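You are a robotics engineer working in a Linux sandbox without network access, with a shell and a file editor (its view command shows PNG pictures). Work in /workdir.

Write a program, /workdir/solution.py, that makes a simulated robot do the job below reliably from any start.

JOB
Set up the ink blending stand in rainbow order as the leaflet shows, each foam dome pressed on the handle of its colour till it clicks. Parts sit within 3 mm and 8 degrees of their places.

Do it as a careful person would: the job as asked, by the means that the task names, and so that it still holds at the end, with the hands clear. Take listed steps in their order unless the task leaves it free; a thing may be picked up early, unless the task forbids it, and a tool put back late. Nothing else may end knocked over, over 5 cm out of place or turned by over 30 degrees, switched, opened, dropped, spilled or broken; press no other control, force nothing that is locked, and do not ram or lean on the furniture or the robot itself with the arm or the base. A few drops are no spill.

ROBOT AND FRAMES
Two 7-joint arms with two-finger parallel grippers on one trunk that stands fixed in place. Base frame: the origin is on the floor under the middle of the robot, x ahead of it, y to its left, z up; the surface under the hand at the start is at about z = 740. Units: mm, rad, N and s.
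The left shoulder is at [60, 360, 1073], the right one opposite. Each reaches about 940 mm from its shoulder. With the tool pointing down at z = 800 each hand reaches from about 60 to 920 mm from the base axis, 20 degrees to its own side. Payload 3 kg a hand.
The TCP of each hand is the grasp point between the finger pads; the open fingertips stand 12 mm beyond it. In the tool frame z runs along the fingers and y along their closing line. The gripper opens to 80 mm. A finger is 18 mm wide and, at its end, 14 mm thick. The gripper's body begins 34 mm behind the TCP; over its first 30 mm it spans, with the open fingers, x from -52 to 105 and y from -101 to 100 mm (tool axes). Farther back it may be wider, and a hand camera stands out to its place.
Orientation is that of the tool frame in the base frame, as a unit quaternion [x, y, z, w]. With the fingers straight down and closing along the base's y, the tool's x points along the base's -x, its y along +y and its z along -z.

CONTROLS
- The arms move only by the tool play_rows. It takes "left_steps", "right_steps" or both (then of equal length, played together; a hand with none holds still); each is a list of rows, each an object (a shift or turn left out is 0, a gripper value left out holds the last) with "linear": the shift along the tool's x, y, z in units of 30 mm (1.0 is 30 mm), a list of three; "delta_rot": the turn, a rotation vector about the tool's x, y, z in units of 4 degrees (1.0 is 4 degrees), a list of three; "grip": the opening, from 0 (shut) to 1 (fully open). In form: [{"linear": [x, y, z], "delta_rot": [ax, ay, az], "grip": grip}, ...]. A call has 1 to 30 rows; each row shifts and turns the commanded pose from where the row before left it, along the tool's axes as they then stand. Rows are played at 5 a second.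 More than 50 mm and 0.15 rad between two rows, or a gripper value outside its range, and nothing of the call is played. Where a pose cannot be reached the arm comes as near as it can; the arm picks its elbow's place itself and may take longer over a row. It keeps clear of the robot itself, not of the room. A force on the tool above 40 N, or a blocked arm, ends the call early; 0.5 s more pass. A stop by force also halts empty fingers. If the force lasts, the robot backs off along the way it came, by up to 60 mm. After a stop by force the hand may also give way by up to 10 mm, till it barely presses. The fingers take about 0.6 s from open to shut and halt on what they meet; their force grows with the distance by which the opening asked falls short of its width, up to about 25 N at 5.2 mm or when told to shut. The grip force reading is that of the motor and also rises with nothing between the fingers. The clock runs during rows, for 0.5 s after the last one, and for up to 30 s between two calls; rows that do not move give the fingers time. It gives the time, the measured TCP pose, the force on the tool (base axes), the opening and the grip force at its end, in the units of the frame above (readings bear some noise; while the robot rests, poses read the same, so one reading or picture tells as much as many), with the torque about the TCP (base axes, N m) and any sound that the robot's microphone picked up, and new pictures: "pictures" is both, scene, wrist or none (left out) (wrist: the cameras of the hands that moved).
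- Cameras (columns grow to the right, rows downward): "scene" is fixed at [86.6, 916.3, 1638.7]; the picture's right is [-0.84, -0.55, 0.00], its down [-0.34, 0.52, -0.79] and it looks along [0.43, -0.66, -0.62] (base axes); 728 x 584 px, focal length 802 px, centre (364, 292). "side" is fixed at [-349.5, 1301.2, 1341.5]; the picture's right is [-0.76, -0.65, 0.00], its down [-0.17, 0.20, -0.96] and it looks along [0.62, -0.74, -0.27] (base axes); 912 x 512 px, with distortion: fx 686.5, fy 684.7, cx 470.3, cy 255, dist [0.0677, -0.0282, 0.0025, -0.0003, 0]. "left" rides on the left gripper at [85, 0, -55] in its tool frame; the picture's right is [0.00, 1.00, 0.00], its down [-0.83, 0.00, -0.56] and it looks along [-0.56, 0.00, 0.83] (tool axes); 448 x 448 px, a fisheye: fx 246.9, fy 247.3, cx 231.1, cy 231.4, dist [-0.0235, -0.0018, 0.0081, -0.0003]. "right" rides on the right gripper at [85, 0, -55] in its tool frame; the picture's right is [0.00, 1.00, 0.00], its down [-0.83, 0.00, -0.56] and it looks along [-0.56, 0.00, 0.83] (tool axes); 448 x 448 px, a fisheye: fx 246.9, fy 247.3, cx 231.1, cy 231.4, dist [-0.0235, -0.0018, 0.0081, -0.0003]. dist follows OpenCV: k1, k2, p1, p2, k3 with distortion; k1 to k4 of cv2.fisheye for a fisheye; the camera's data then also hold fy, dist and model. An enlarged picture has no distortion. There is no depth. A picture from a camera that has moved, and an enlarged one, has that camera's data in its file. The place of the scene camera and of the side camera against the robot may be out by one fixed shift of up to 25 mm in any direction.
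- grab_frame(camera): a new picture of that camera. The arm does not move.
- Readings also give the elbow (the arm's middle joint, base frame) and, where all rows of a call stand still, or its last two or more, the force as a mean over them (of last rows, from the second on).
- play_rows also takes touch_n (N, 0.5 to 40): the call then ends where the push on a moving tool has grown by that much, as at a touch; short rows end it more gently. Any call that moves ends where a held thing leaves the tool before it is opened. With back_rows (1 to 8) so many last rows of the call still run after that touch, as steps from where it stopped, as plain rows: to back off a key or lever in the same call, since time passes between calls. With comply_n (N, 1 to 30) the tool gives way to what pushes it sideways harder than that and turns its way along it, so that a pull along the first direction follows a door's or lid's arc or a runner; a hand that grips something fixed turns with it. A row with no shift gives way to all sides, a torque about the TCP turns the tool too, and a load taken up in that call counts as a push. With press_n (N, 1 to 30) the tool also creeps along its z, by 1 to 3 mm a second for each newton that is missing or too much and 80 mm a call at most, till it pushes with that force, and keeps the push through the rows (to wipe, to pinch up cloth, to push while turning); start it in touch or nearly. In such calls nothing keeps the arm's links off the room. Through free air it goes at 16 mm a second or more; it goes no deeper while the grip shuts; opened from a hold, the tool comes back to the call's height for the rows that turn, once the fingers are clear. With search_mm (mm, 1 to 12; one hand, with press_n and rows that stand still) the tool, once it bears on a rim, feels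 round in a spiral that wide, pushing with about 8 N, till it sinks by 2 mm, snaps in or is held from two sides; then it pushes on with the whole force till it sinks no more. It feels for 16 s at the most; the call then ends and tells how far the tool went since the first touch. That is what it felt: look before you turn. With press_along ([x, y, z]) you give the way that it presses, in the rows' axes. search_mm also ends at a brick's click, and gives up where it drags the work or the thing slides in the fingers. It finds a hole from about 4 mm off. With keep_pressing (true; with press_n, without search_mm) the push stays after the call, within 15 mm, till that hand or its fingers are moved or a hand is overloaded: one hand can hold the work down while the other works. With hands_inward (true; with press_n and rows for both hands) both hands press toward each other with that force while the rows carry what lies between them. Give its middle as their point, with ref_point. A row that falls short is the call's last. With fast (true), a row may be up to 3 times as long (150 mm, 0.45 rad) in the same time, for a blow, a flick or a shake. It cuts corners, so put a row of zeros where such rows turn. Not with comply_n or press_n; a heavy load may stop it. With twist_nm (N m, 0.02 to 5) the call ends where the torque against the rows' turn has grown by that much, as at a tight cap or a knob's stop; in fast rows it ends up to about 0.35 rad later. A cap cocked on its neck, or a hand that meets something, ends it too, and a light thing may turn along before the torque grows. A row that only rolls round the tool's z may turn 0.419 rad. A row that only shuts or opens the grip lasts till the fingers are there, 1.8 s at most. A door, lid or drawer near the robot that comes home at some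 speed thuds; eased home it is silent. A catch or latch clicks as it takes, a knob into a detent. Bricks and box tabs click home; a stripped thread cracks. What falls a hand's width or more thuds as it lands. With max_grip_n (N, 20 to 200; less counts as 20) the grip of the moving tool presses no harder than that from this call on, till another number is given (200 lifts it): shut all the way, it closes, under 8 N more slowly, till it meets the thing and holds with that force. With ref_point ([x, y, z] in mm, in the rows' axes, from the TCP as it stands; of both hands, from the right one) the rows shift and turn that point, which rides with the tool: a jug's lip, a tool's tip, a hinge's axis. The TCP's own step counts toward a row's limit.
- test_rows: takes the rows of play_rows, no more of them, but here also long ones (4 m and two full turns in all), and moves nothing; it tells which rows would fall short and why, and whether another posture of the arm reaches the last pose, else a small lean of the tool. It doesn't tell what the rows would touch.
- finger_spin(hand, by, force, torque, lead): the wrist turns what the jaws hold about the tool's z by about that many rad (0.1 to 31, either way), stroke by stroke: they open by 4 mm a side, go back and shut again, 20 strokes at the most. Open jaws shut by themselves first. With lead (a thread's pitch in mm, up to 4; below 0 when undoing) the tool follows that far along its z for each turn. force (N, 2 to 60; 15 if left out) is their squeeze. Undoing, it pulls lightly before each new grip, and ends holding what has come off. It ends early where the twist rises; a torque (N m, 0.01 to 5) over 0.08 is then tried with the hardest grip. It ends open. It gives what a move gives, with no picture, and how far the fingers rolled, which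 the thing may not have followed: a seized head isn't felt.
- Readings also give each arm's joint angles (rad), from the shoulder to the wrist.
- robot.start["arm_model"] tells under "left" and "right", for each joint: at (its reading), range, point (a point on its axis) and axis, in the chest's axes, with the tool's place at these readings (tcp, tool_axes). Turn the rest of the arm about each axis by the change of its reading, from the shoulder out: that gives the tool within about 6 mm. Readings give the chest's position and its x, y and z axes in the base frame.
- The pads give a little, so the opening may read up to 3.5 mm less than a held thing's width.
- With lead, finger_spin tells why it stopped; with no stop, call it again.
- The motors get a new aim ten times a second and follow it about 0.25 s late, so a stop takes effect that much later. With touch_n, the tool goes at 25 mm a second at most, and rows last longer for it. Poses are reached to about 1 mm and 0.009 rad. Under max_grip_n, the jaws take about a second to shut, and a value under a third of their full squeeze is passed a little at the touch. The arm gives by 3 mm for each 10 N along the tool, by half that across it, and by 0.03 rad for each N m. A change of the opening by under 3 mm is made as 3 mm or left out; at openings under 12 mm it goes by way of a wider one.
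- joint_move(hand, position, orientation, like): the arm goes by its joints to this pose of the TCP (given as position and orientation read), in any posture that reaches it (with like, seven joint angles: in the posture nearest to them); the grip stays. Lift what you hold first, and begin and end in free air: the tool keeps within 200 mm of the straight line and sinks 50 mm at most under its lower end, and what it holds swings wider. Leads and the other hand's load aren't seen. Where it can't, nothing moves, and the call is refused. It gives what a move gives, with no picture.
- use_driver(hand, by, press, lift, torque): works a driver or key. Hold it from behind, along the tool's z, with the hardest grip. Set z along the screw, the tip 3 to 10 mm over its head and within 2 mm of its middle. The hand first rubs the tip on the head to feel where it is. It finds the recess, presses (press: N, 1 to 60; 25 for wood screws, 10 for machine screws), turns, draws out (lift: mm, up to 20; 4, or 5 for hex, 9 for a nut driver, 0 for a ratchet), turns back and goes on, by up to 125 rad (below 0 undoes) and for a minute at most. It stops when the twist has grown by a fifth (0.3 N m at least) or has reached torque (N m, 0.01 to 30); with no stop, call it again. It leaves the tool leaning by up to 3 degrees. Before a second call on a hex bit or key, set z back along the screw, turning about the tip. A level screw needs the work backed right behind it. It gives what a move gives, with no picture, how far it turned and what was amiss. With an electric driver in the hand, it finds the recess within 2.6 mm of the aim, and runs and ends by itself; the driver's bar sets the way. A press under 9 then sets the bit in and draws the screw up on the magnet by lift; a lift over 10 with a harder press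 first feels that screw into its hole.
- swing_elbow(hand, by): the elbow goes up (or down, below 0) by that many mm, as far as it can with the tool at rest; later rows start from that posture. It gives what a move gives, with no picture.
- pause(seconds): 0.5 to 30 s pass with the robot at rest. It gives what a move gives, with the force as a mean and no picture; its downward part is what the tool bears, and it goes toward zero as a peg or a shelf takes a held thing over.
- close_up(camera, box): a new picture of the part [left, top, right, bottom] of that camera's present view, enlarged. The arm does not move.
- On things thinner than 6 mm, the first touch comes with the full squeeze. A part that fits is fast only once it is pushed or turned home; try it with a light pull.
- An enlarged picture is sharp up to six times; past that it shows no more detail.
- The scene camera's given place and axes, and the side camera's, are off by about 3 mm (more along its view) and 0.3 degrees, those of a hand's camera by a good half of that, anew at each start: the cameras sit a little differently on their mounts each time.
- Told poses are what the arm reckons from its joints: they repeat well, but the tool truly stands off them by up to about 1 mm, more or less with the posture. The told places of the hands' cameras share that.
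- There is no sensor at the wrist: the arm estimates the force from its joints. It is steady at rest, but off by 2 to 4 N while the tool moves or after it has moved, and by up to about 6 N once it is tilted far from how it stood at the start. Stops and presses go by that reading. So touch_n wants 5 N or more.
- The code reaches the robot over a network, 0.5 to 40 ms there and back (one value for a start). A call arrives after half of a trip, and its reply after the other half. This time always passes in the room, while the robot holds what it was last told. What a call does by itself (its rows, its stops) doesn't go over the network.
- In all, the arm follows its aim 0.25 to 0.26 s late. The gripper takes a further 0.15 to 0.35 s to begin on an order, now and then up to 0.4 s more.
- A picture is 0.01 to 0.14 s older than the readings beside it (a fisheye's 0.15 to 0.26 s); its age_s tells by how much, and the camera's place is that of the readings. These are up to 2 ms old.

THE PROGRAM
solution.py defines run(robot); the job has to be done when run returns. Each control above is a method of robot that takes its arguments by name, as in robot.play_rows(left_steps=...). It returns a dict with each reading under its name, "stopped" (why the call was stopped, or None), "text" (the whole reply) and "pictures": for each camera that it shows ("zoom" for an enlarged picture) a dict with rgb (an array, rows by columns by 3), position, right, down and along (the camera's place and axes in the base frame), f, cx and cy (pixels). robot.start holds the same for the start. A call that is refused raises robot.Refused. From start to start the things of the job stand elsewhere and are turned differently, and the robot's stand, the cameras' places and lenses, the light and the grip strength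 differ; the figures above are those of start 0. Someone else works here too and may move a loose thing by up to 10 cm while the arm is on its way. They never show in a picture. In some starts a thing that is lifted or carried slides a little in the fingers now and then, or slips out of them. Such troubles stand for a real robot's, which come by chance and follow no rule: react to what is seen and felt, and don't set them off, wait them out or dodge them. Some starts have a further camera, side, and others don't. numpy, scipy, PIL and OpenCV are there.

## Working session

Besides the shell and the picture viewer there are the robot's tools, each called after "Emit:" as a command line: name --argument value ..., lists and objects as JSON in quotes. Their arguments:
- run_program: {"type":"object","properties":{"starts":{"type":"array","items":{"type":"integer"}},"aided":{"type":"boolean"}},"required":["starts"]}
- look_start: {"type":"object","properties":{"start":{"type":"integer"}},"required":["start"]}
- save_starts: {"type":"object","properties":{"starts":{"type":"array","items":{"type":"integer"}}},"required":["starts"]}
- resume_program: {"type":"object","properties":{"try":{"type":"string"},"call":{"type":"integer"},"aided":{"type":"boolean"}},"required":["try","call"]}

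Start 0 reads:
time: 0.0
left_position: [601.4, 310.8, 1051.1]
left_orientation: [-0.001, 1.0, 0.0, 0.0]
left_wrist_force: [0.0, 0.0, 0.0]
left_torque: [0.0, 0.0, 0.0]
left_width: 80.0
left_grasp_force: 0.1
left_joint angles: [0.096, 0.009, -0.005, 2.112, 0.0, 1.021, 0.093]
left_elbow: [144.8, 351.9, 1388.1]
right_position: [479.3, -74.9, 1013.3]
right_orientation: [0.0, 1.0, 0.0, 0.0]
right_wrist_force: [0.0, 0.0, 0.0]
right_torque: [0.0, 0.0, 0.0]
right_width: 80.0
right_grasp_force: 0.1
right_joint angles: [0.52, -0.051, 0.077, 2.288, 0.005, 0.906, 0.593]
right_elbow: [114.2, -322.0, 1392.9]
chest position: [-0.0, -0.0, 1073.0]
chest axes: [[1.0, 0.0004, 0.0], [-0.0004, 1.0, 0.0], [0.0, 0.0, 1.0]]
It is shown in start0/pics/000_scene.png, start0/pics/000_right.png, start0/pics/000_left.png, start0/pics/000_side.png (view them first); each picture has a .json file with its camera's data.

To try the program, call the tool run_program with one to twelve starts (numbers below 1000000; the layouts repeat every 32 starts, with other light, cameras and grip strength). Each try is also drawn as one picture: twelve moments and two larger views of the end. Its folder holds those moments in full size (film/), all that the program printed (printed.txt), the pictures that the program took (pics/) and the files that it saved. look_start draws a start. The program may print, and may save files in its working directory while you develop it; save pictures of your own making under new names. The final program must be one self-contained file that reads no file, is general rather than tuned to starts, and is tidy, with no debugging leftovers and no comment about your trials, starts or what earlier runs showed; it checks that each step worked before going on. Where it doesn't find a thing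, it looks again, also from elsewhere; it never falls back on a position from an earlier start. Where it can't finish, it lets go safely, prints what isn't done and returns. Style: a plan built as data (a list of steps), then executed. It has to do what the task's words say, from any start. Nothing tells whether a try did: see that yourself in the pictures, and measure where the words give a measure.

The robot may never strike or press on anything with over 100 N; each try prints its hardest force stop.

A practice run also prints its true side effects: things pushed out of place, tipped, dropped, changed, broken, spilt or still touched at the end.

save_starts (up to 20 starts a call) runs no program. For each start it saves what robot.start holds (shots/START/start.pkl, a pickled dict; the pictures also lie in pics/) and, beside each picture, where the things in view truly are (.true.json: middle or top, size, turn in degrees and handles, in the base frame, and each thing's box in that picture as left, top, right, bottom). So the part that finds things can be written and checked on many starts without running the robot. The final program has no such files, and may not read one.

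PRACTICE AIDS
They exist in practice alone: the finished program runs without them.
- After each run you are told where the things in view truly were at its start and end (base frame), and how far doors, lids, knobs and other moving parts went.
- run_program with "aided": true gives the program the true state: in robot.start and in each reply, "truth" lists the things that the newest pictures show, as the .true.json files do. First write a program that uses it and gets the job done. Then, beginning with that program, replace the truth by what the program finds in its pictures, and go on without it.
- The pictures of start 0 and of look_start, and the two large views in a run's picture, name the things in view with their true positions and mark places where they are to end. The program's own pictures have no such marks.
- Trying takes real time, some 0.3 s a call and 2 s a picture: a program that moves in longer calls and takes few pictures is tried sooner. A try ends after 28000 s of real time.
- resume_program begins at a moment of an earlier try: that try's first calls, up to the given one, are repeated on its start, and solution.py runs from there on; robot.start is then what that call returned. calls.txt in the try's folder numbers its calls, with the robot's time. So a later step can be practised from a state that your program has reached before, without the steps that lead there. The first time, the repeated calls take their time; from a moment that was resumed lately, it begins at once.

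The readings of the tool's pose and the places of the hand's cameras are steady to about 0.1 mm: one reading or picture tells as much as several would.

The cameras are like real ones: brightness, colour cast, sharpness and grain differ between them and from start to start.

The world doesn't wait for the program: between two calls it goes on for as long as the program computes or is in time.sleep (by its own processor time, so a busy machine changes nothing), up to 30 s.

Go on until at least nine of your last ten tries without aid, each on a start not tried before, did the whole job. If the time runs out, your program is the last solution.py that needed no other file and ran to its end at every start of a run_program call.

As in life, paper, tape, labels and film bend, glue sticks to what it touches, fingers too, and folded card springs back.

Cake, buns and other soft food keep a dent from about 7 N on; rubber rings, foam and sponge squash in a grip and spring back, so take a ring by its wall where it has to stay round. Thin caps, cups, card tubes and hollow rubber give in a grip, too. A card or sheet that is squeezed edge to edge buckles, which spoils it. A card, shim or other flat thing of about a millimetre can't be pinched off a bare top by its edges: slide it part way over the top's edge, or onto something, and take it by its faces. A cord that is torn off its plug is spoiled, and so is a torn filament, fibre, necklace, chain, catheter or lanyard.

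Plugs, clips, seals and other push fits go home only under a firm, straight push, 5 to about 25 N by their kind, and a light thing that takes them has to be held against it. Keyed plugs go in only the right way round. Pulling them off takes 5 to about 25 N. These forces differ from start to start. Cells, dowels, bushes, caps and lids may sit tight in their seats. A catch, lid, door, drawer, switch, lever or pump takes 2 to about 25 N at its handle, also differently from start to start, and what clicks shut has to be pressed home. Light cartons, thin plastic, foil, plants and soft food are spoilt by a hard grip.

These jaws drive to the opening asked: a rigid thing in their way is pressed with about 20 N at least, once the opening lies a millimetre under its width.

```bash
cd /workdir; ls -laR . | head -60; cat start0/pics/*.json; nproc; free -g; python3 -V; pip list 2>/dev/null | head -80
```

```text
.:
total 16
drwxr-xr-x  4 agent agent 4096 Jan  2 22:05 .
drwxr-xr-x 22 root  root  4096 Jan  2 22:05 ..
drwxr-xr-x  2 agent agent 4096 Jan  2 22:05 pics
drwxr-xr-x  3 agent agent 4096 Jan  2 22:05 start0

./pics:
total 8
drwxr-xr-x 2 agent agent 4096 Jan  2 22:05 .
drwxr-xr-x 4 agent agent 4096 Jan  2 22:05 ..

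./start0:
total 12
drwxr-xr-x 3 agent agent 4096 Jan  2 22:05 .
drwxr-xr-x 4 agent agent 4096 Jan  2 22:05 ..
drwxr-xr-x 2 agent agent 4096 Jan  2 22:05 pics

./start0/pics:
total 1688
drwxr-xr-x 2 agent agent   4096 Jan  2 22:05 .
drwxr-xr-x 3 agent agent   4096 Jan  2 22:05 ..
-rw-r--r-- 1 agent agent    272 Jan  1  1970 000_left.json
-rw-r--r-- 1 agent agent 292487 Jan  1  1970 000_left.png
-rw-r--r-- 1 agent agent    271 Jan  1  1970 000_right.json
-rw-r--r-- 1 agent agent 268011 Jan  1  1970 000_right.png
-rw-r--r-- 1 agent agent    195 Jan  1  1970 000_scene.json
-rw-r--r-- 1 agent agent 560994 Jan  1  1970 000_scene.png
-rw-r--r-- 1 agent agent    277 Jan  1  1970 000_side.json
-rw-r--r-- 1 agent agent 574633 Jan  1  1970 000_side.png
{"position": [517.4, 310.4, 1104.2], "right": [-0.0014, 1.0, -0.0003], "down": [0.8272, 0.0014, 0.5618], "along": [0.5618, 0.0005, -0.8272], "f": 246.9, "cx": 231.1, "cy": 231.4, "fy": 247.3, "dist": [-0.0235, -0.0018, 0.0081, -0.0003], "model": "fisheye", "age_s": 0.183}{"position": [393.4, -73.5, 1067.6], "right": [-0.0007, 1.0, -0.0011], "down": [0.828, 0.0013, 0.5607], "along": [0.5607, -0.0005, -0.828], "f": 246.9, "cx": 231.1, "cy": 231.4, "fy": 247.3, "dist": [-0.0235, -0.0018, 0.0081, -0.0003], "model": "fisheye", "age_s": 0.211}{"position": [86.6, 916.3, 1638.7], "right": [-0.8372, -0.5469, 0.0], "down": [-0.3386, 0.5182, -0.7854], "along": [0.4295, -0.6575, -0.619], "f": 802.3, "cx": 364.0, "cy": 292.0, "age_s": 0.033}{"position": [-349.5, 1301.2, 1341.5], "right": [-0.7632, -0.6462, 0.0], "down": [-0.1713, 0.2023, -0.9642], "along": [0.6231, -0.7359, -0.2651], "f": 686.5, "cx": 470.3, "cy": 255.0, "fy": 684.7, "dist": [0.0677, -0.0282, 0.0025, -0.0003, 0], "model": "radial", "age_s": 0.02}2
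               total        used        free      shared  buff/cache   available
Mem:               3           0           3           0           0           3
Swap:              0           0           0
Python 3.13.15
```

View /workdir/start0/pics/000_scene.png

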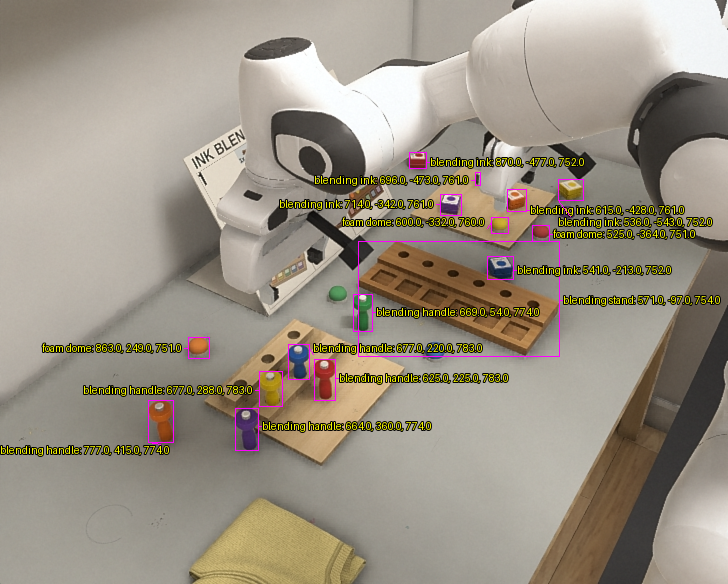

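View /workdir/start0/pics/000_right.png

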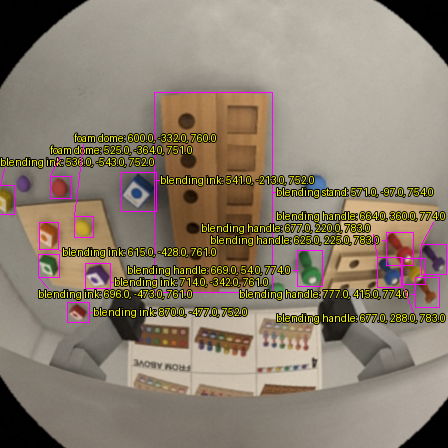

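View /workdir/start0/pics/000_left.png

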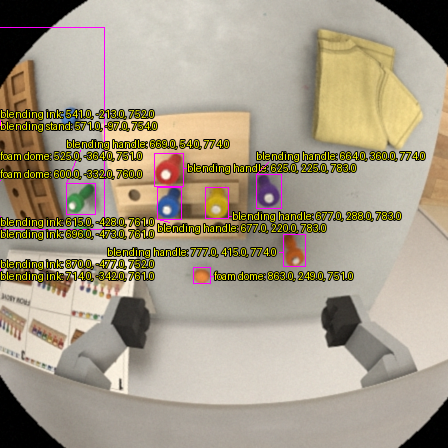

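View /workdir/start0/pics/000_side.png

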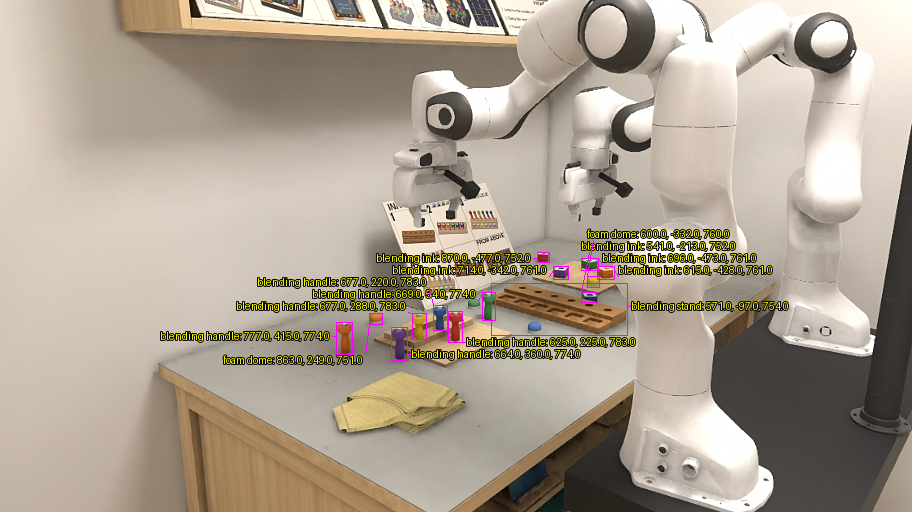

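Emit:
save_starts --starts '[0,1,2,3,4,5,6,7,8,9,10,11,12,13,14,15]'

```text
shots/0: start.pkl, pics/000_scene.true.json, pics/000_right.true.json, pics/000_left.true.json, pics/000_side.true.json
shots/1: start.pkl, pics/000_scene.true.json, pics/000_right.true.json, pics/000_left.true.json, pics/000_side.true.json
shots/2: start.pkl, pics/000_scene.true.json, pics/000_right.true.json, pics/000_left.true.json, pics/000_side.true.json
shots/3: start.pkl, pics/000_scene.true.json, pics/000_right.true.json, pics/000_left.true.json, pics/000_side.true.json
shots/4: start.pkl, pics/000_scene.true.json, pics/000_right.true.json, pics/000_left.true.json, pics/000_side.true.json
shots/5: start.pkl, pics/000_scene.true.json, pics/000_right.true.json, pics/000_left.true.json, pics/000_side.true.json
shots/6: start.pkl, pics/000_scene.true.json, pics/000_right.true.json, pics/000_left.true.json, pics/000_side.true.json
shots/7: start.pkl, pics/000_scene.true.json, pics/000_right.true.json, pics/000_left.true.json, pics/000_side.true.json
shots/8: start.pkl, pics/000_scene.true.json, pics/000_right.true.json, pics/000_left.true.json, pics/000_side.true.json
shots/9: start.pkl, pics/000_scene.true.json, pics/000_right.true.json, pics/000_left.true.json, pics/000_side.true.json
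shots/10: start.pkl, pics/000_scene.true.json, pics/000_right.true.json, pics/000_left.true.json, pics/000_side.true.json
shots/11: start.pkl, pics/000_scene.true.json, pics/000_right.true.json, pics/000_left.true.json, pics/000_side.true.json
shots/12: start.pkl, pics/000_scene.true.json, pics/000_right.true.json, pics/000_left.true.json, pics/000_side.true.json
shots/13: start.pkl, pics/000_scene.true.json, pics/000_right.true.json, pics/000_left.true.json, pics/000_side.true.json
shots/14: start.pkl, pics/000_scene.true.json, pics/000_right.true.json, pics/000_left.true.json, pics/000_side.true.json
shots/15: start.pkl, pics/000_scene.true.json, pics/000_right.true.json, pics/000_left.true.json, pics/000_side.true.json
```

Emit:
look_start --start 1

```text
time: 0.0
left_position: [607.3, 219.7, 985.6]
left_orientation: [0.0, 1.0, 0.0, 0.0]
left_wrist_force: [0.0, 0.0, 0.0]
left_torque: [0.0, 0.0, 0.0]
left_width: 80.0
left_grasp_force: 0.0
left_joint angles: [0.164, 0.148, 0.089, 2.112, -0.017, 0.88, 0.264]
left_elbow: [185.1, 332.0, 1372.9]
right_position: [639.1, -241.9, 1050.0]
right_orientation: [0.0, 1.0, 0.0, 0.0]
right_wrist_force: [0.0, 0.0, 0.0]
right_torque: [0.0, 0.0, 0.0]
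right_width: 80.0
right_grasp_force: 0.1
right_joint angles: [0.12, 0.148, 0.084, 1.936, -0.014, 1.058, 0.209]
right_elbow: [186.1, -338.0, 1372.8]
chest position: [0.1, 0.3, 1072.8]
chest axes: [[1.0, 0.0004, 0.0], [-0.0004, 1.0, 0.0], [0.0, 0.0, 1.0]]
pictures: runs/002_start1/pics/000_scene.png, runs/002_start1/pics/000_right.png, runs/002_start1/pics/000_left.png, runs/002_start1/pics/000_side.png
```

```bash
cd /workdir; ls -R shots/0 runs; cat shots/0/pics/000_scene.true.json; echo; python3 -c "
import pickle
s=pickle.load(open('shots/0/start.pkl','rb'))
for k,v in s.items():
    if k=='pictures':
        for c,p in v.items(): print(c,{a:(b if a!='rgb' else b.shape) for a,b in p.items()})
    else: print(k,v)
"; python3 -c "
import cv2,scipy,numpy,PIL;print(cv2.__version__,scipy.__version__,numpy.__version__,PIL.__version__)"; python3 -c "import matplotlib"; which gcc g++
```

```text
runs:
002_start1

runs/002_start1:
pics

runs/002_start1/pics:
000_left.json
000_left.png
000_right.json
000_right.png
000_scene.json
000_scene.png
000_side.json
000_side.png

shots/0:
pics
start.pkl

shots/0/pics:
000_left.json
000_left.png
000_left.true.json
000_right.json
000_right.png
000_right.true.json
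000_scene.json
000_scene.png
000_scene.true.json
000_side.json
000_side.png
000_side.true.json
{"time_s": 0.0, "things": [{"name": "blending stand", "centre": [571.0, -97.0, 754.0], "size": [330.0, 130.0, 28.0], "yaw": 179.0, "tilt": 0, "foot_top_z": [740.0, 768.0], "box": [358, 241, 559, 356]}, {"name": "blending ink", "centre": [870.0, -477.0, 752.0], "size": [36.0, 36.0, 24.0], "yaw": -58.0, "tilt": 0, "foot_top_z": [740.0, 764.0], "box": [409, 152, 426, 168]}, {"name": "blending handle", "centre": [625.0, 225.0, 783.0], "size": [32.0, 32.0, 68.0], "yaw": -137.0, "tilt": 0, "foot_top_z": [749.0, 817.0], "box": [314, 359, 335, 400]}, {"name": "blending ink", "centre": [615.0, -428.0, 761.0], "size": [36.0, 36.0, 24.0], "yaw": -30.0, "tilt": 0, "foot_top_z": [749.0, 773.0], "box": [507, 189, 526, 211]}, {"name": "blending handle", "centre": [777.0, 415.0, 774.0], "size": [32.0, 32.0, 68.0], "yaw": 91.0, "tilt": 0, "foot_top_z": [740.0, 809.0], "box": [148, 400, 173, 442]}, {"name": "blending ink", "centre": [536.0, -543.0, 752.0], "size": [36.0, 36.0, 24.0], "yaw": -32.0, "tilt": 0, "foot_top_z": [740.0, 764.0], "box": [558, 179, 583, 200]}, {"name": "blending handle", "centre": [677.0, 288.0, 783.0], "size": [32.0, 32.0, 68.0], "yaw": -90.0, "tilt": 0, "foot_top_z": [749.0, 817.0], "box": [259, 371, 282, 406]}, {"name": "blending ink", "centre": [696.0, -473.0, 761.0], "size": [36.0, 36.0, 24.0], "yaw": 165.0, "tilt": 0, "foot_top_z": [749.0, 773.0], "box": [475, 172, 480, 185]}, {"name": "blending handle", "centre": [669.0, 54.0, 774.0], "size": [32.0, 32.0, 68.0], "yaw": -89.0, "tilt": 0, "foot_top_z": [740.0, 809.0], "box": [353, 294, 372, 331]}, {"name": "blending ink", "centre": [541.0, -213.0, 752.0], "size": [36.0, 36.0, 24.0], "yaw": -135.0, "tilt": 0, "foot_top_z":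 [740.0, 764.0], "box": [487, 256, 513, 279]}, {"name": "blending handle", "centre": [677.0, 220.0, 783.0], "size": [32.0, 32.0, 68.0], "yaw": -90.0, "tilt": 0, "foot_top_z": [749.0, 817.0], "box": [288, 344, 309, 379]}, {"name": "blending ink", "centre": [714.0, -342.0, 761.0], "size": [36.0, 36.0, 24.0], "yaw": 18.0, "tilt": 0, "foot_top_z": [749.0, 773.0], "box": [440, 194, 461, 215]}, {"name": "blending handle", "centre": [664.0, 360.0, 774.0], "size": [32.0, 32.0, 68.0], "yaw": -112.0, "tilt": 0, "foot_top_z": [740.0, 809.0], "box": [235, 408, 258, 450]}, {"name": "foam dome", "centre": [525.0, -364.0, 751.0], "size": [32.0, 32.0, 23.0], "yaw": 83.0, "tilt": 0, "foot_top_z": [740.0, 763.0], "box": [532, 225, 549, 241]}, {"name": "foam dome", "centre": [863.0, 249.0, 751.0], "size": [32.0, 32.0, 23.0], "yaw": 28.0, "tilt": 0, "foot_top_z": [740.0, 763.0], "box": [188, 337, 209, 358]}, {"name": "foam dome", "centre": [600.0, -332.0, 760.0], "size": [32.0, 32.0, 23.0], "yaw": -90.0, "tilt": 0, "foot_top_z": [749.0, 772.0], "box": [491, 217, 508, 233]}]}
stopped None
text time: 0.0
left_position: [601.4, 310.8, 1051.1]
left_orientation: [-0.001, 1.0, 0.0, 0.0]
left_wrist_force: [0.0, 0.0, 0.0]
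left_torque: [0.0, 0.0, 0.0]
left_width: 80.0
left_grasp_force: 0.1
left_joint angles: [0.096, 0.009, -0.005, 2.112, 0.0, 1.021, 0.093]
left_elbow: [144.8, 351.9, 1388.1]
right_position: [479.3, -74.9, 1013.3]
right_orientation: [0.0, 1.0, 0.0, 0.0]
right_wrist_force: [0.0, 0.0, 0.0]
right_torque: [0.0, 0.0, 0.0]
right_width: 80.0
right_grasp_force: 0.1
right_joint angles: [0.52, -0.051, 0.077, 2.288, 0.005, 0.906, 0.593]
right_elbow: [114.2, -322.0, 1392.9]
chest position: [-0.0, -0.0, 1073.0]
chest axes: [[1.0, 0.0004, 0.0], [-0.0004, 1.0, 0.0], [0.0, 0.0, 1.0]]
time 0.0
left_position [601.4, 310.8, 1051.1]
left_orientation [-0.001, 1.0, 0.0, 0.0]
left_wrist_force [0.0, 0.0, 0.0]
left_torque [0.0, 0.0, 0.0]
left_width 80.0
left_grasp_force 0.1
left_joint angles [0.096, 0.009, -0.005, 2.112, 0.0, 1.021, 0.093]
left_elbow [144.8, 351.9, 1388.1]
right_position [479.3, -74.9, 1013.3]
right_orientation [0.0, 1.0, 0.0, 0.0]
right_wrist_force [0.0, 0.0, 0.0]
right_torque [0.0, 0.0, 0.0]
right_width 80.0
right_grasp_force 0.1
right_joint angles [0.52, -0.051, 0.077, 2.288, 0.005, 0.906, 0.593]
right_elbow [114.2, -322.0, 1392.9]
chest position [-0.0, -0.0, 1073.0]
chest axes [[1.0, 0.0004, 0.0], [-0.0004, 1.0, 0.0], [0.0, 0.0, 1.0]]
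scene {'position': array([  86.6,  916.3, 1638.7]), 'right': array([-0.8372, -0.5469,  0.    ]), 'down': array([-0.3386,  0.5182, -0.7854]), 'along': array([ 0.4295, -0.6575, -0.619 ]), 'f': 802.3, 'cx': 364.0, 'cy': 292.0, 'age_s': 0.033, 'rgb': (584, 728, 3)}
right {'position': array([ 393.4,  -73.5, 1067.6]), 'right': array([-7.0e-04,  1.0e+00, -1.1e-03]), 'down': array([0.828 , 0.0013, 0.5607]), 'along': array([ 5.607e-01, -5.000e-04, -8.280e-01]), 'f': 246.9, 'cx': 231.1, 'cy': 231.4, 'fy': 247.3, 'dist': array([-0.0235, -0.0018,  0.0081, -0.0003]), 'model': 'fisheye', 'age_s': 0.211, 'rgb': (448, 448, 3)}
left {'position': array([ 517.4,  310.4, 1104.2]), 'right': array([-1.4e-03,  1.0e+00, -3.0e-04]), 'down': array([0.8272, 0.0014, 0.5618]), 'along': array([ 5.618e-01,  5.000e-04, -8.272e-01]), 'f': 246.9, 'cx': 231.1, 'cy': 231.4, 'fy': 247.3, 'dist': array([-0.0235, -0.0018,  0.0081, -0.0003]), 'model': 'fisheye', 'age_s': 0.183, 'rgb': (448, 448, 3)}
side {'position': array([-349.5, 1301.2, 1341.5]), 'right': array([-0.7632, -0.6462,  0.    ]), 'down': array([-0.1713,  0.2023, -0.9642]), 'along': array([ 0.6231, -0.7359, -0.2651]), 'f': 686.5, 'cx': 470.3, 'cy': 255.0, 'fy': 684.7, 'dist': array([ 0.0677, -0.0282,  0.0025, -0.0003,  0.    ]), 'model': 'radial', 'age_s': 0.02, 'rgb': (512, 912, 3)}
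arm_model {'left': {'at': [0.09617, 0.00803, -0.00541, 2.11237, 0.0, 1.02084, 0.0918], 'range': [[-2.86234, 2.86234], [-1.72788, 1.72788], [-2.86234, 2.86234], [0.10472, 3.03687], [-2.86234, 2.86234], [-0.57596, 3.12414], [-3.64774, 2.07694]], 'point': [[60.0, 360.0, 0.0], [60.0, 360.0, 0.0], [62.5, 359.8, 316.0], [144.7, 352.3, 315.3], [513.7, 318.7, 185.1], [513.7, 318.7, 185.1], [601.4, 310.7, 78.1]], 'axis': [[0.0, 0.0, -1.0], [0.0961, 0.9954, 0.0], [-0.008, 0.0008, -1.0], [0.0907, 0.9959, 0.0], [-0.8492, 0.0773, 0.5224], [0.0907, 0.9959, 0.0], [-0.0004, 0.0, 1.0]], 'slides': [False, False, False, False, False, False, False], 'tcp': [601.4, 310.7, -21.9], 'tool_axes': [[-1.0, -0.0009, -0.0004], [-0.0009, 1.0, 0.0], [0.0004, 0.0, -1.0]]}, 'right': {'at': [0.52011, -0.05149, 0.0761, 2.28813, 0.00489, 0.90583, 0.59271], 'range': [[-2.86234, 2.86234], [-1.72788, 1.72788], [-2.86234, 2.86234], [0.10472, 3.03687], [-2.86234, 2.86234], [-0.57596, 3.12414], [-3.64774, 2.07694]], 'point': [[60.0, -360.0, 0.0], [60.0, -360.0, 0.0], [45.9, -368.1, 315.6], [114.1, -321.8, 319.8], [406.5, -124.2, 147.4], [406.5, -124.2, 147.4], [479.4, -75.1, 40.3]], 'axis': [[0.0, 0.0, 1.0], [-0.497, 0.8678, 0.0], [-0.0446, -0.0256, 0.9987], [-0.5614, 0.8275, -0.0039], [0.652, 0.4395, -0.6178], [-0.5589, 0.8292, -0.0001], [-0.0008, -0.0006, -1.0]], 'slides': [False, False, False, False, False, False, False], 'tcp': [479.3, -75.2, -59.7], 'tool_axes': [[-1.0, -0.0003, 0.0008], [-0.0003, 1.0, -0.0006], [-0.0008, -0.0006, -1.0]]}}
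4.12.0 1.16.1 2.3.5 12.3.0Traceback (most recent call last):
  File "<string>", line 1, in <module>
    import matplotlib
ModuleNotFoundError: No module named 'matplotlib'
which: no gcc in (/usr/local/sbin:/usr/local/bin:/usr/sbin:/usr/bin:/sbin:/bin)
which: no g++ in (/usr/local/sbin:/usr/local/bin:/usr/sbin:/usr/bin:/sbin:/bin)
```

View /workdir/runs/002_start1/pics/000_scene.png

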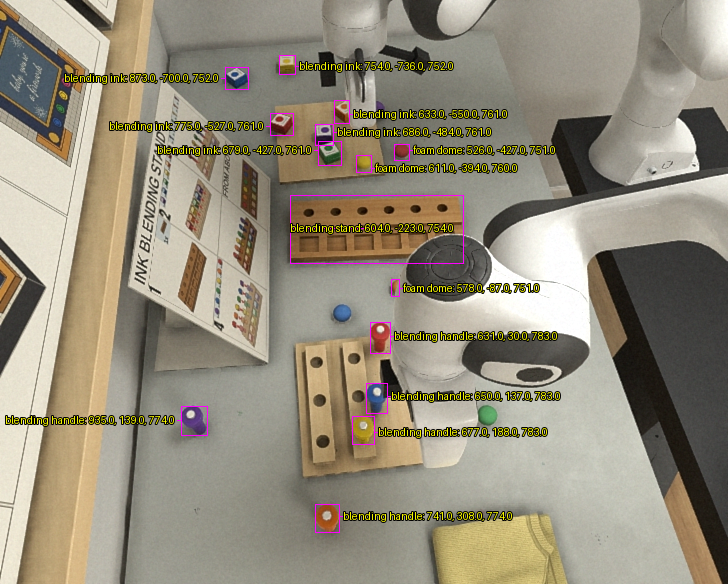

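```bash
cd /workdir; python3 -c "
import pickle,numpy as np,cv2
for g in range(2):
  ims=[]
  for i in range(g*8,g*8+8):
    s=pickle.load(open(f'shots/{i}/start.pkl','rb'))
    p=s['pictures']['scene']
    print(i,p['position'],p['along'],p['f'],p['rgb'].shape,list(s['pictures']),s['left_position'],s['right_position'],s['chest position'], s['pictures']['left']['f'],s['pictures']['left']['rgb'].shape)
    im=cv2.resize(p['rgb'],(546,438))[...,::-1].copy()
    cv2.putText(im,str(i),(10,30),0,1,(0,0,255),2)
    ims.append(im)
  cv2.imwrite(f'pics/m{g}.png',np.vstack([np.hstack(ims[:4]),np.hstack(ims[4:])]))
"
cat > solution.py <<'E'
def run(robot):
    p=robot.start['pictures']['scene']
    r=robot.close_up(camera='scene',box=[110,80,290,380])
    print(r['text'])
    for k,p in r['pictures'].items(): print(k,{a:(b if a!='rgb' else b.shape) for a,b in p.items()})
    r=robot.close_up(camera='scene',box=[280,170,480,290])
    r=robot.close_up(camera='scene',box=[280,320,430,480])
    r=robot.close_up(camera='scene',box=[260,50,420,190])
    r=robot.close_up(camera='right',box=[150,150,300,300])
    print(r['text'])
    for k,p in r['pictures'].items(): print(k,{a:(b if a!='rgb' else b.shape) for a,b in p.items()})
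    print([a for a in dir(robot)])
E
```

```text
0 [  86.6  916.3 1638.7] [ 0.4295 -0.6575 -0.619 ] 802.3 (584, 728, 3) ['scene', 'right', 'left', 'side'] [601.4, 310.8, 1051.1] [479.3, -74.9, 1013.3] [-0.0, -0.0, 1073.0] 246.9 (448, 448, 3)
1 [ 689.6  495.6 1677. ] [-0.0585 -0.529  -0.8466] 608.6 (584, 728, 3) ['scene', 'right', 'left', 'side'] [607.3, 219.7, 985.6] [639.1, -241.9, 1050.0] [0.1, 0.3, 1072.8] 246.9 (448, 448, 3)
2 [ 709.4  554.7 1541.7] [-0.0625 -0.5939 -0.8021] 664.8 (584, 728, 3) ['scene', 'right', 'left', 'side'] [581.4, 307.3, 1001.5] [669.6, -133.7, 1021.6] [-0.2, 0.3, 1072.9] 246.9 (448, 448, 3)
3 [  59.5  913.8 1634.6] [ 0.443  -0.6404 -0.6274] 802.3 (584, 728, 3) ['scene', 'right', 'left', 'side'] [569.5, 376.5, 1061.7] [481.0, -64.8, 989.5] [0.0, 0.1, 1073.0] 246.9 (448, 448, 3)
4 [ 563.8  646.1 1469.4] [ 0.1496 -0.7288 -0.6682] 699.7 (584, 728, 3) ['scene', 'right', 'left', 'side'] [503.0, 159.4, 1042.9] [555.4, -291.5, 986.3] [-0.1, 0.1, 1073.0] 246.9 (448, 448, 3)
5 [ 173.3  817.5 1639.1] [ 0.3764 -0.6354 -0.6742] 802.3 (584, 728, 3) ['scene', 'right', 'left', 'side'] [580.6, 271.9, 1052.0] [554.0, -151.7, 996.7] [0.0, -0.2, 1072.9] 246.9 (448, 448, 3)
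6 [ 334.6  523.2 1623.1] [ 0.3361 -0.4748 -0.8134] 700.6 (584, 728, 3) ['scene', 'right', 'left', 'side'] [400.1, 327.4, 1023.0] [676.7, -136.6, 1032.4] [0.1, 0.0, 1072.9] 246.9 (448, 448, 3)
7 [ 730.4  398.6 1613.3] [-0.0865 -0.5546 -0.8276] 590.2 (584, 728, 3) ['scene', 'right', 'left', 'side'] [481.4, 60.1, 1026.2] [447.1, -341.0, 1067.3] [0.1, -0.1, 1072.9] 246.9 (448, 448, 3)
8 [ 729.4  584.8 1665.5] [-0.1197 -0.5374 -0.8348] 658.9 (584, 728, 3) ['scene', 'right', 'left', 'side'] [567.8, 286.9, 1063.7] [486.1, -216.5, 1003.5] [-0.1, 0.0, 1073.1] 246.9 (448, 448, 3)
9 [ 490.   789.7 1793.6] [ 0.1404 -0.6459 -0.7504] 802.3 (584, 728, 3) ['scene', 'right', 'left', 'side'] [517.9, 268.8, 1047.2] [527.1, -242.5, 999.1] [-0.1, -0.0, 1073.1] 246.9 (448, 448, 3)
10 [ 643.8  927.  2231.5] [ 0.0055 -0.5778 -0.8162] 802.3 (584, 728, 3) ['scene', 'right', 'left', 'side'] [639.0, 190.6, 1002.1] [568.1, -244.7, 1046.5] [-0.0, 0.0, 1073.1] 246.9 (448, 448, 3)
11 [ 660.9  571.7 1513.8] [ 0.031  -0.6559 -0.7542] 640.9 (584, 728, 3) ['scene', 'right', 'left', 'side'] [593.0, 259.4, 1004.5] [542.1, -220.0, 998.8] [-0.1, 0.1, 1073.1] 246.9 (448, 448, 3)
12 [ 175.6  648.8 1419.4] [ 0.4654 -0.6743 -0.5733] 716.1 (584, 728, 3) ['scene', 'right', 'left', 'side'] [599.8, 328.3, 1043.2] [644.2, -208.3, 987.7] [-0.0, -0.1, 1073.0] 246.9 (448, 448, 3)
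13 [ 813.4  620.  1470.5] [-0.1246 -0.6859 -0.717 ] 587.0 (584, 728, 3) ['scene', 'right', 'left', 'side'] [652.0, 236.3, 1044.4] [594.5, -326.9, 1027.5] [0.1, 0.1, 1073.1] 246.9 (448, 448, 3)
14 [  34.2  505.4 1371.1] [ 0.6356 -0.4942 -0.5931] 692.4 (584, 728, 3) ['scene', 'right', 'left', 'side'] [549.2, 359.8, 1087.6] [672.5, -156.0, 988.2] [-0.1, 0.1, 1073.0] 246.9 (448, 448, 3)
15 [ 209.5  947.9 1573.3] [ 0.3576 -0.7264 -0.5869] 802.3 (584, 728, 3) ['scene', 'right', 'left', 'side'] [575.4, 366.2, 1091.1] [654.6, -189.1, 1037.1] [-0.0, 0.1, 1072.8] 246.9 (448, 448, 3)
```

Emit:
run_program --starts '[1]'

```text
start 1: the program ran to its end; ended at 0 s after 5 calls; force stops 0; side effects: none; picture: runs/003_start1/film.png
truly, at the start (base frame, mm): blending stand middle [604.0, -223.0, 754.0], turned 176.0 degrees; blending ink middle [775.0, -527.0, 761.0], turned 58.0 degrees; blending handle middle [631.0, 30.0, 783.0], turned 102.0 degrees; blending ink middle [633.0, -550.0, 761.0], turned 36.0 degrees; blending handle middle [741.0, 308.0, 774.0], turned 173.0 degrees; blending ink middle [754.0, -736.0, 752.0], turned 178.0 degrees; blending handle middle [677.0, 188.0, 783.0], turned -90.0 degrees; blending ink middle [679.0, -427.0, 761.0], turned 20.0 degrees; blending handle middle [515.0, -73.0, 774.0], turned -76.0 degrees; blending ink middle [873.0, -700.0, 752.0], turned 129.0 degrees; blending handle middle [650.0, 137.0, 783.0], turned 35.0 degrees; blending ink middle [686.0, -484.0, 761.0], turned -92.0 degrees; blending handle middle [935.0, 139.0, 774.0], turned 156.0 degrees; foam dome middle [526.0, -427.0, 751.0], turned -51.0 degrees; foam dome middle [578.0, -87.0, 751.0], turned -109.0 degrees; foam dome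 middle [611.0, -394.0, 760.0], turned -27.0 degrees
truly, at the end (base frame, mm): blending stand middle [604.0, -223.0, 754.0], turned 176.0 degrees; blending ink middle [775.0, -527.0, 761.0], turned 58.0 degrees; blending handle middle [631.0, 30.0, 783.0], turned 102.0 degrees; blending ink middle [633.0, -550.0, 761.0], turned 36.0 degrees; blending handle middle [741.0, 308.0, 774.0], turned 173.0 degrees; blending ink middle [754.0, -736.0, 752.0], turned 178.0 degrees; blending handle middle [677.0, 188.0, 783.0], turned -90.0 degrees; blending ink middle [679.0, -427.0, 761.0], turned 20.0 degrees; blending handle middle [515.0, -73.0, 774.0], turned -76.0 degrees; blending ink middle [873.0, -700.0, 752.0], turned 129.0 degrees; blending handle middle [650.0, 137.0, 783.0], turned 35.0 degrees; blending ink middle [686.0, -484.0, 761.0], turned -92.0 degrees; blending handle middle [935.0, 139.0, 774.0], turned 156.0 degrees; foam dome middle [526.0, -427.0, 751.0], turned -51.0 degrees; foam dome middle [578.0, -87.0, 751.0], turned -109.0 degrees; foam dome middle [611.0, -394.0, 760.0], turned -27.0 degrees
1.95 times; it has an f, cx and cy of its own
zoom {'position': array([ 689.6,  495.6, 1677. ]), 'right': array([-0.9939,  0.11  ,  0.    ]), 'down': array([ 0.0931,  0.8415, -0.5322]), 'along': array([-0.0585, -0.529 , -0.8466]), 'f': 1184.8, 'cx': 683.3, 'cy': 412.7, 'age_s': 0.067, 'rgb': (584, 728, 3)}
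2.77 times; it has an f, cx and cy of its own
zoom {'position': array([ 553.2, -240.7, 1104. ]), 'right': array([-0.0014,  1.    ,  0.0011]), 'down': array([8.280e-01, 6.000e-04, 5.609e-01]), 'along': array([ 0.5609,  0.0016, -0.828 ]), 'f': 683.3, 'cx': 243.4, 'cy': 244.1, 'age_s': 0.156, 'rgb': (448, 448, 3)}
['Refused', '__class__', '__copy__', '__deepcopy__', '__delattr__', '__dict__', '__dir__', '__doc__', '__eq__', '__firstlineno__', '__format__', '__ge__', '__getattr__', '__getattribute__', '__getstate__', '__gt__', '__hash__', '__init__', '__init_subclass__', '__le__', '__lt__', '__module__', '__ne__', '__new__', '__reduce__', '__reduce_ex__', '__repr__', '__setattr__', '__sizeof__', '__static_attributes__', '__str__', '__subclasshook__', '__weakref__', '_answer', '_n', 'start']
```

View /workdir/pics/m0.png

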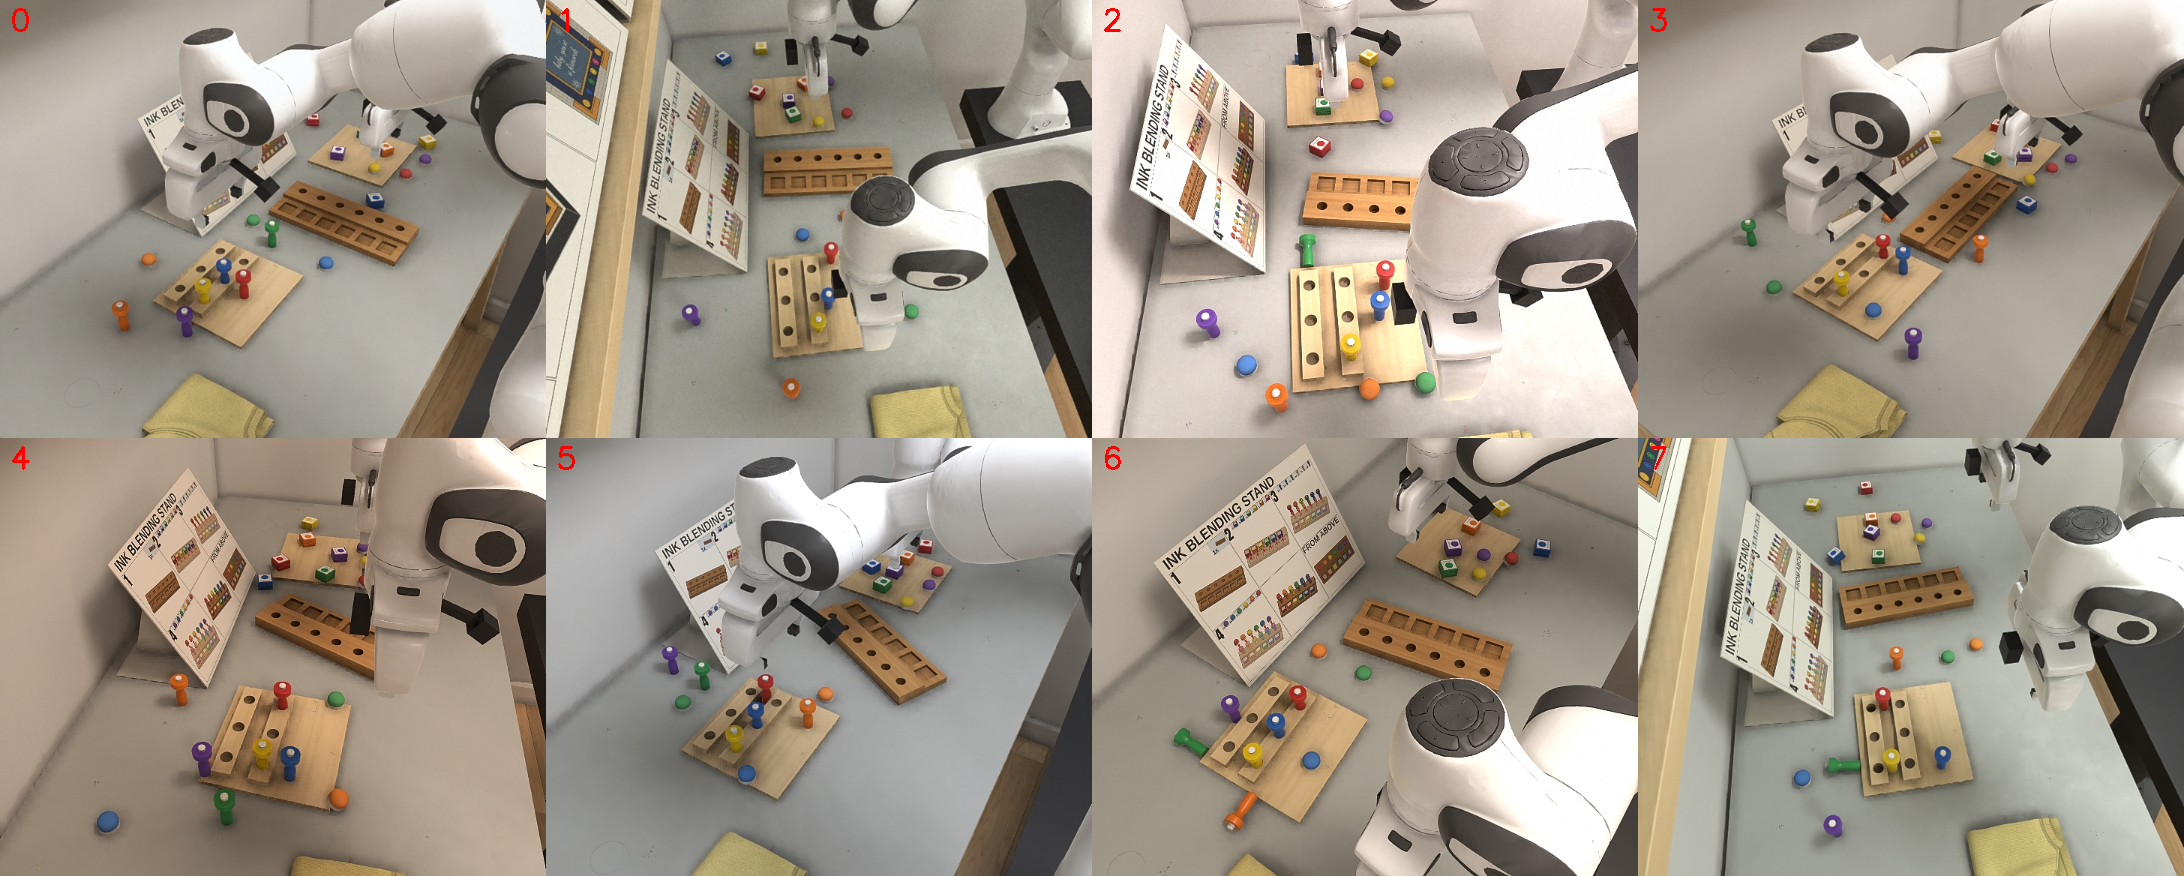

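View /workdir/pics/m1.png

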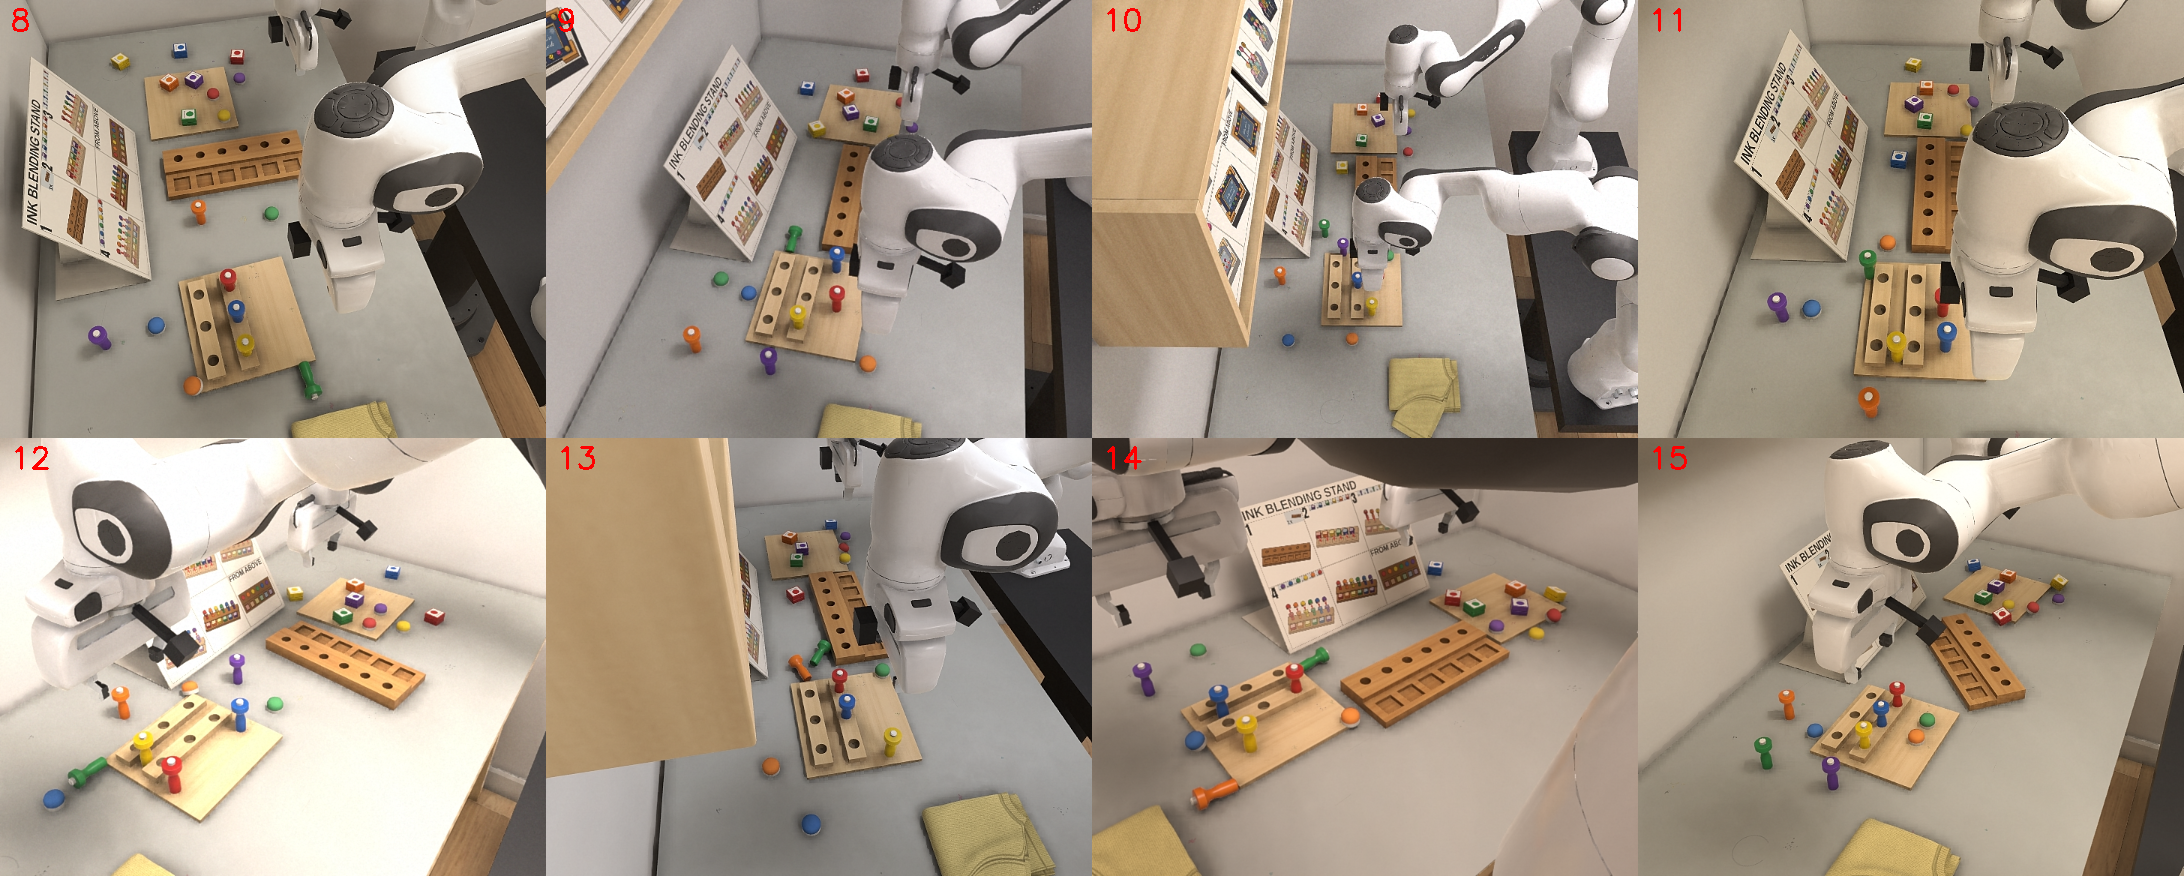

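```bash
cd /workdir; ls -R runs/003_start1; cat runs/003_start1/calls.txt; python3 -c "
import cv2,glob,numpy as np
f=sorted(glob.glob('runs/003_start1/pics/*zoom*.png'));print(f)
ims=[cv2.imread(x) for x in f[:4]]
cv2.imwrite('pics/z.png',np.vstack([np.hstack(ims[:2]),np.hstack(ims[2:])]))
"
```

```text
runs/003_start1:
calls.txt
film
film.png
pics
printed.txt
solution.py

runs/003_start1/film:
00_0s.png
01_0s.png
02_0s.png
03_0s.png
04_0s.png
05_0s.png
06_0s.png
07_0s.png
08_0s.png
09_0s.png
10_0s.png
11_0s.png

runs/003_start1/pics:
000_left.json
000_left.png
000_right.json
000_right.png
000_scene.json
000_scene.png
000_side.json
000_side.png
001_zoom.json
001_zoom.png
002_zoom.json
002_zoom.png
003_zoom.json
003_zoom.png
004_zoom.json
004_zoom.png
005_zoom.json
005_zoom.png
1 0.1 s close_up
2 0.1 s close_up
3 0.1 s close_up
4 0.2 s close_up
5 0.2 s close_up
['runs/003_start1/pics/001_zoom.png', 'runs/003_start1/pics/002_zoom.png', 'runs/003_start1/pics/003_zoom.png', 'runs/003_start1/pics/004_zoom.png', 'runs/003_start1/pics/005_zoom.png']
```

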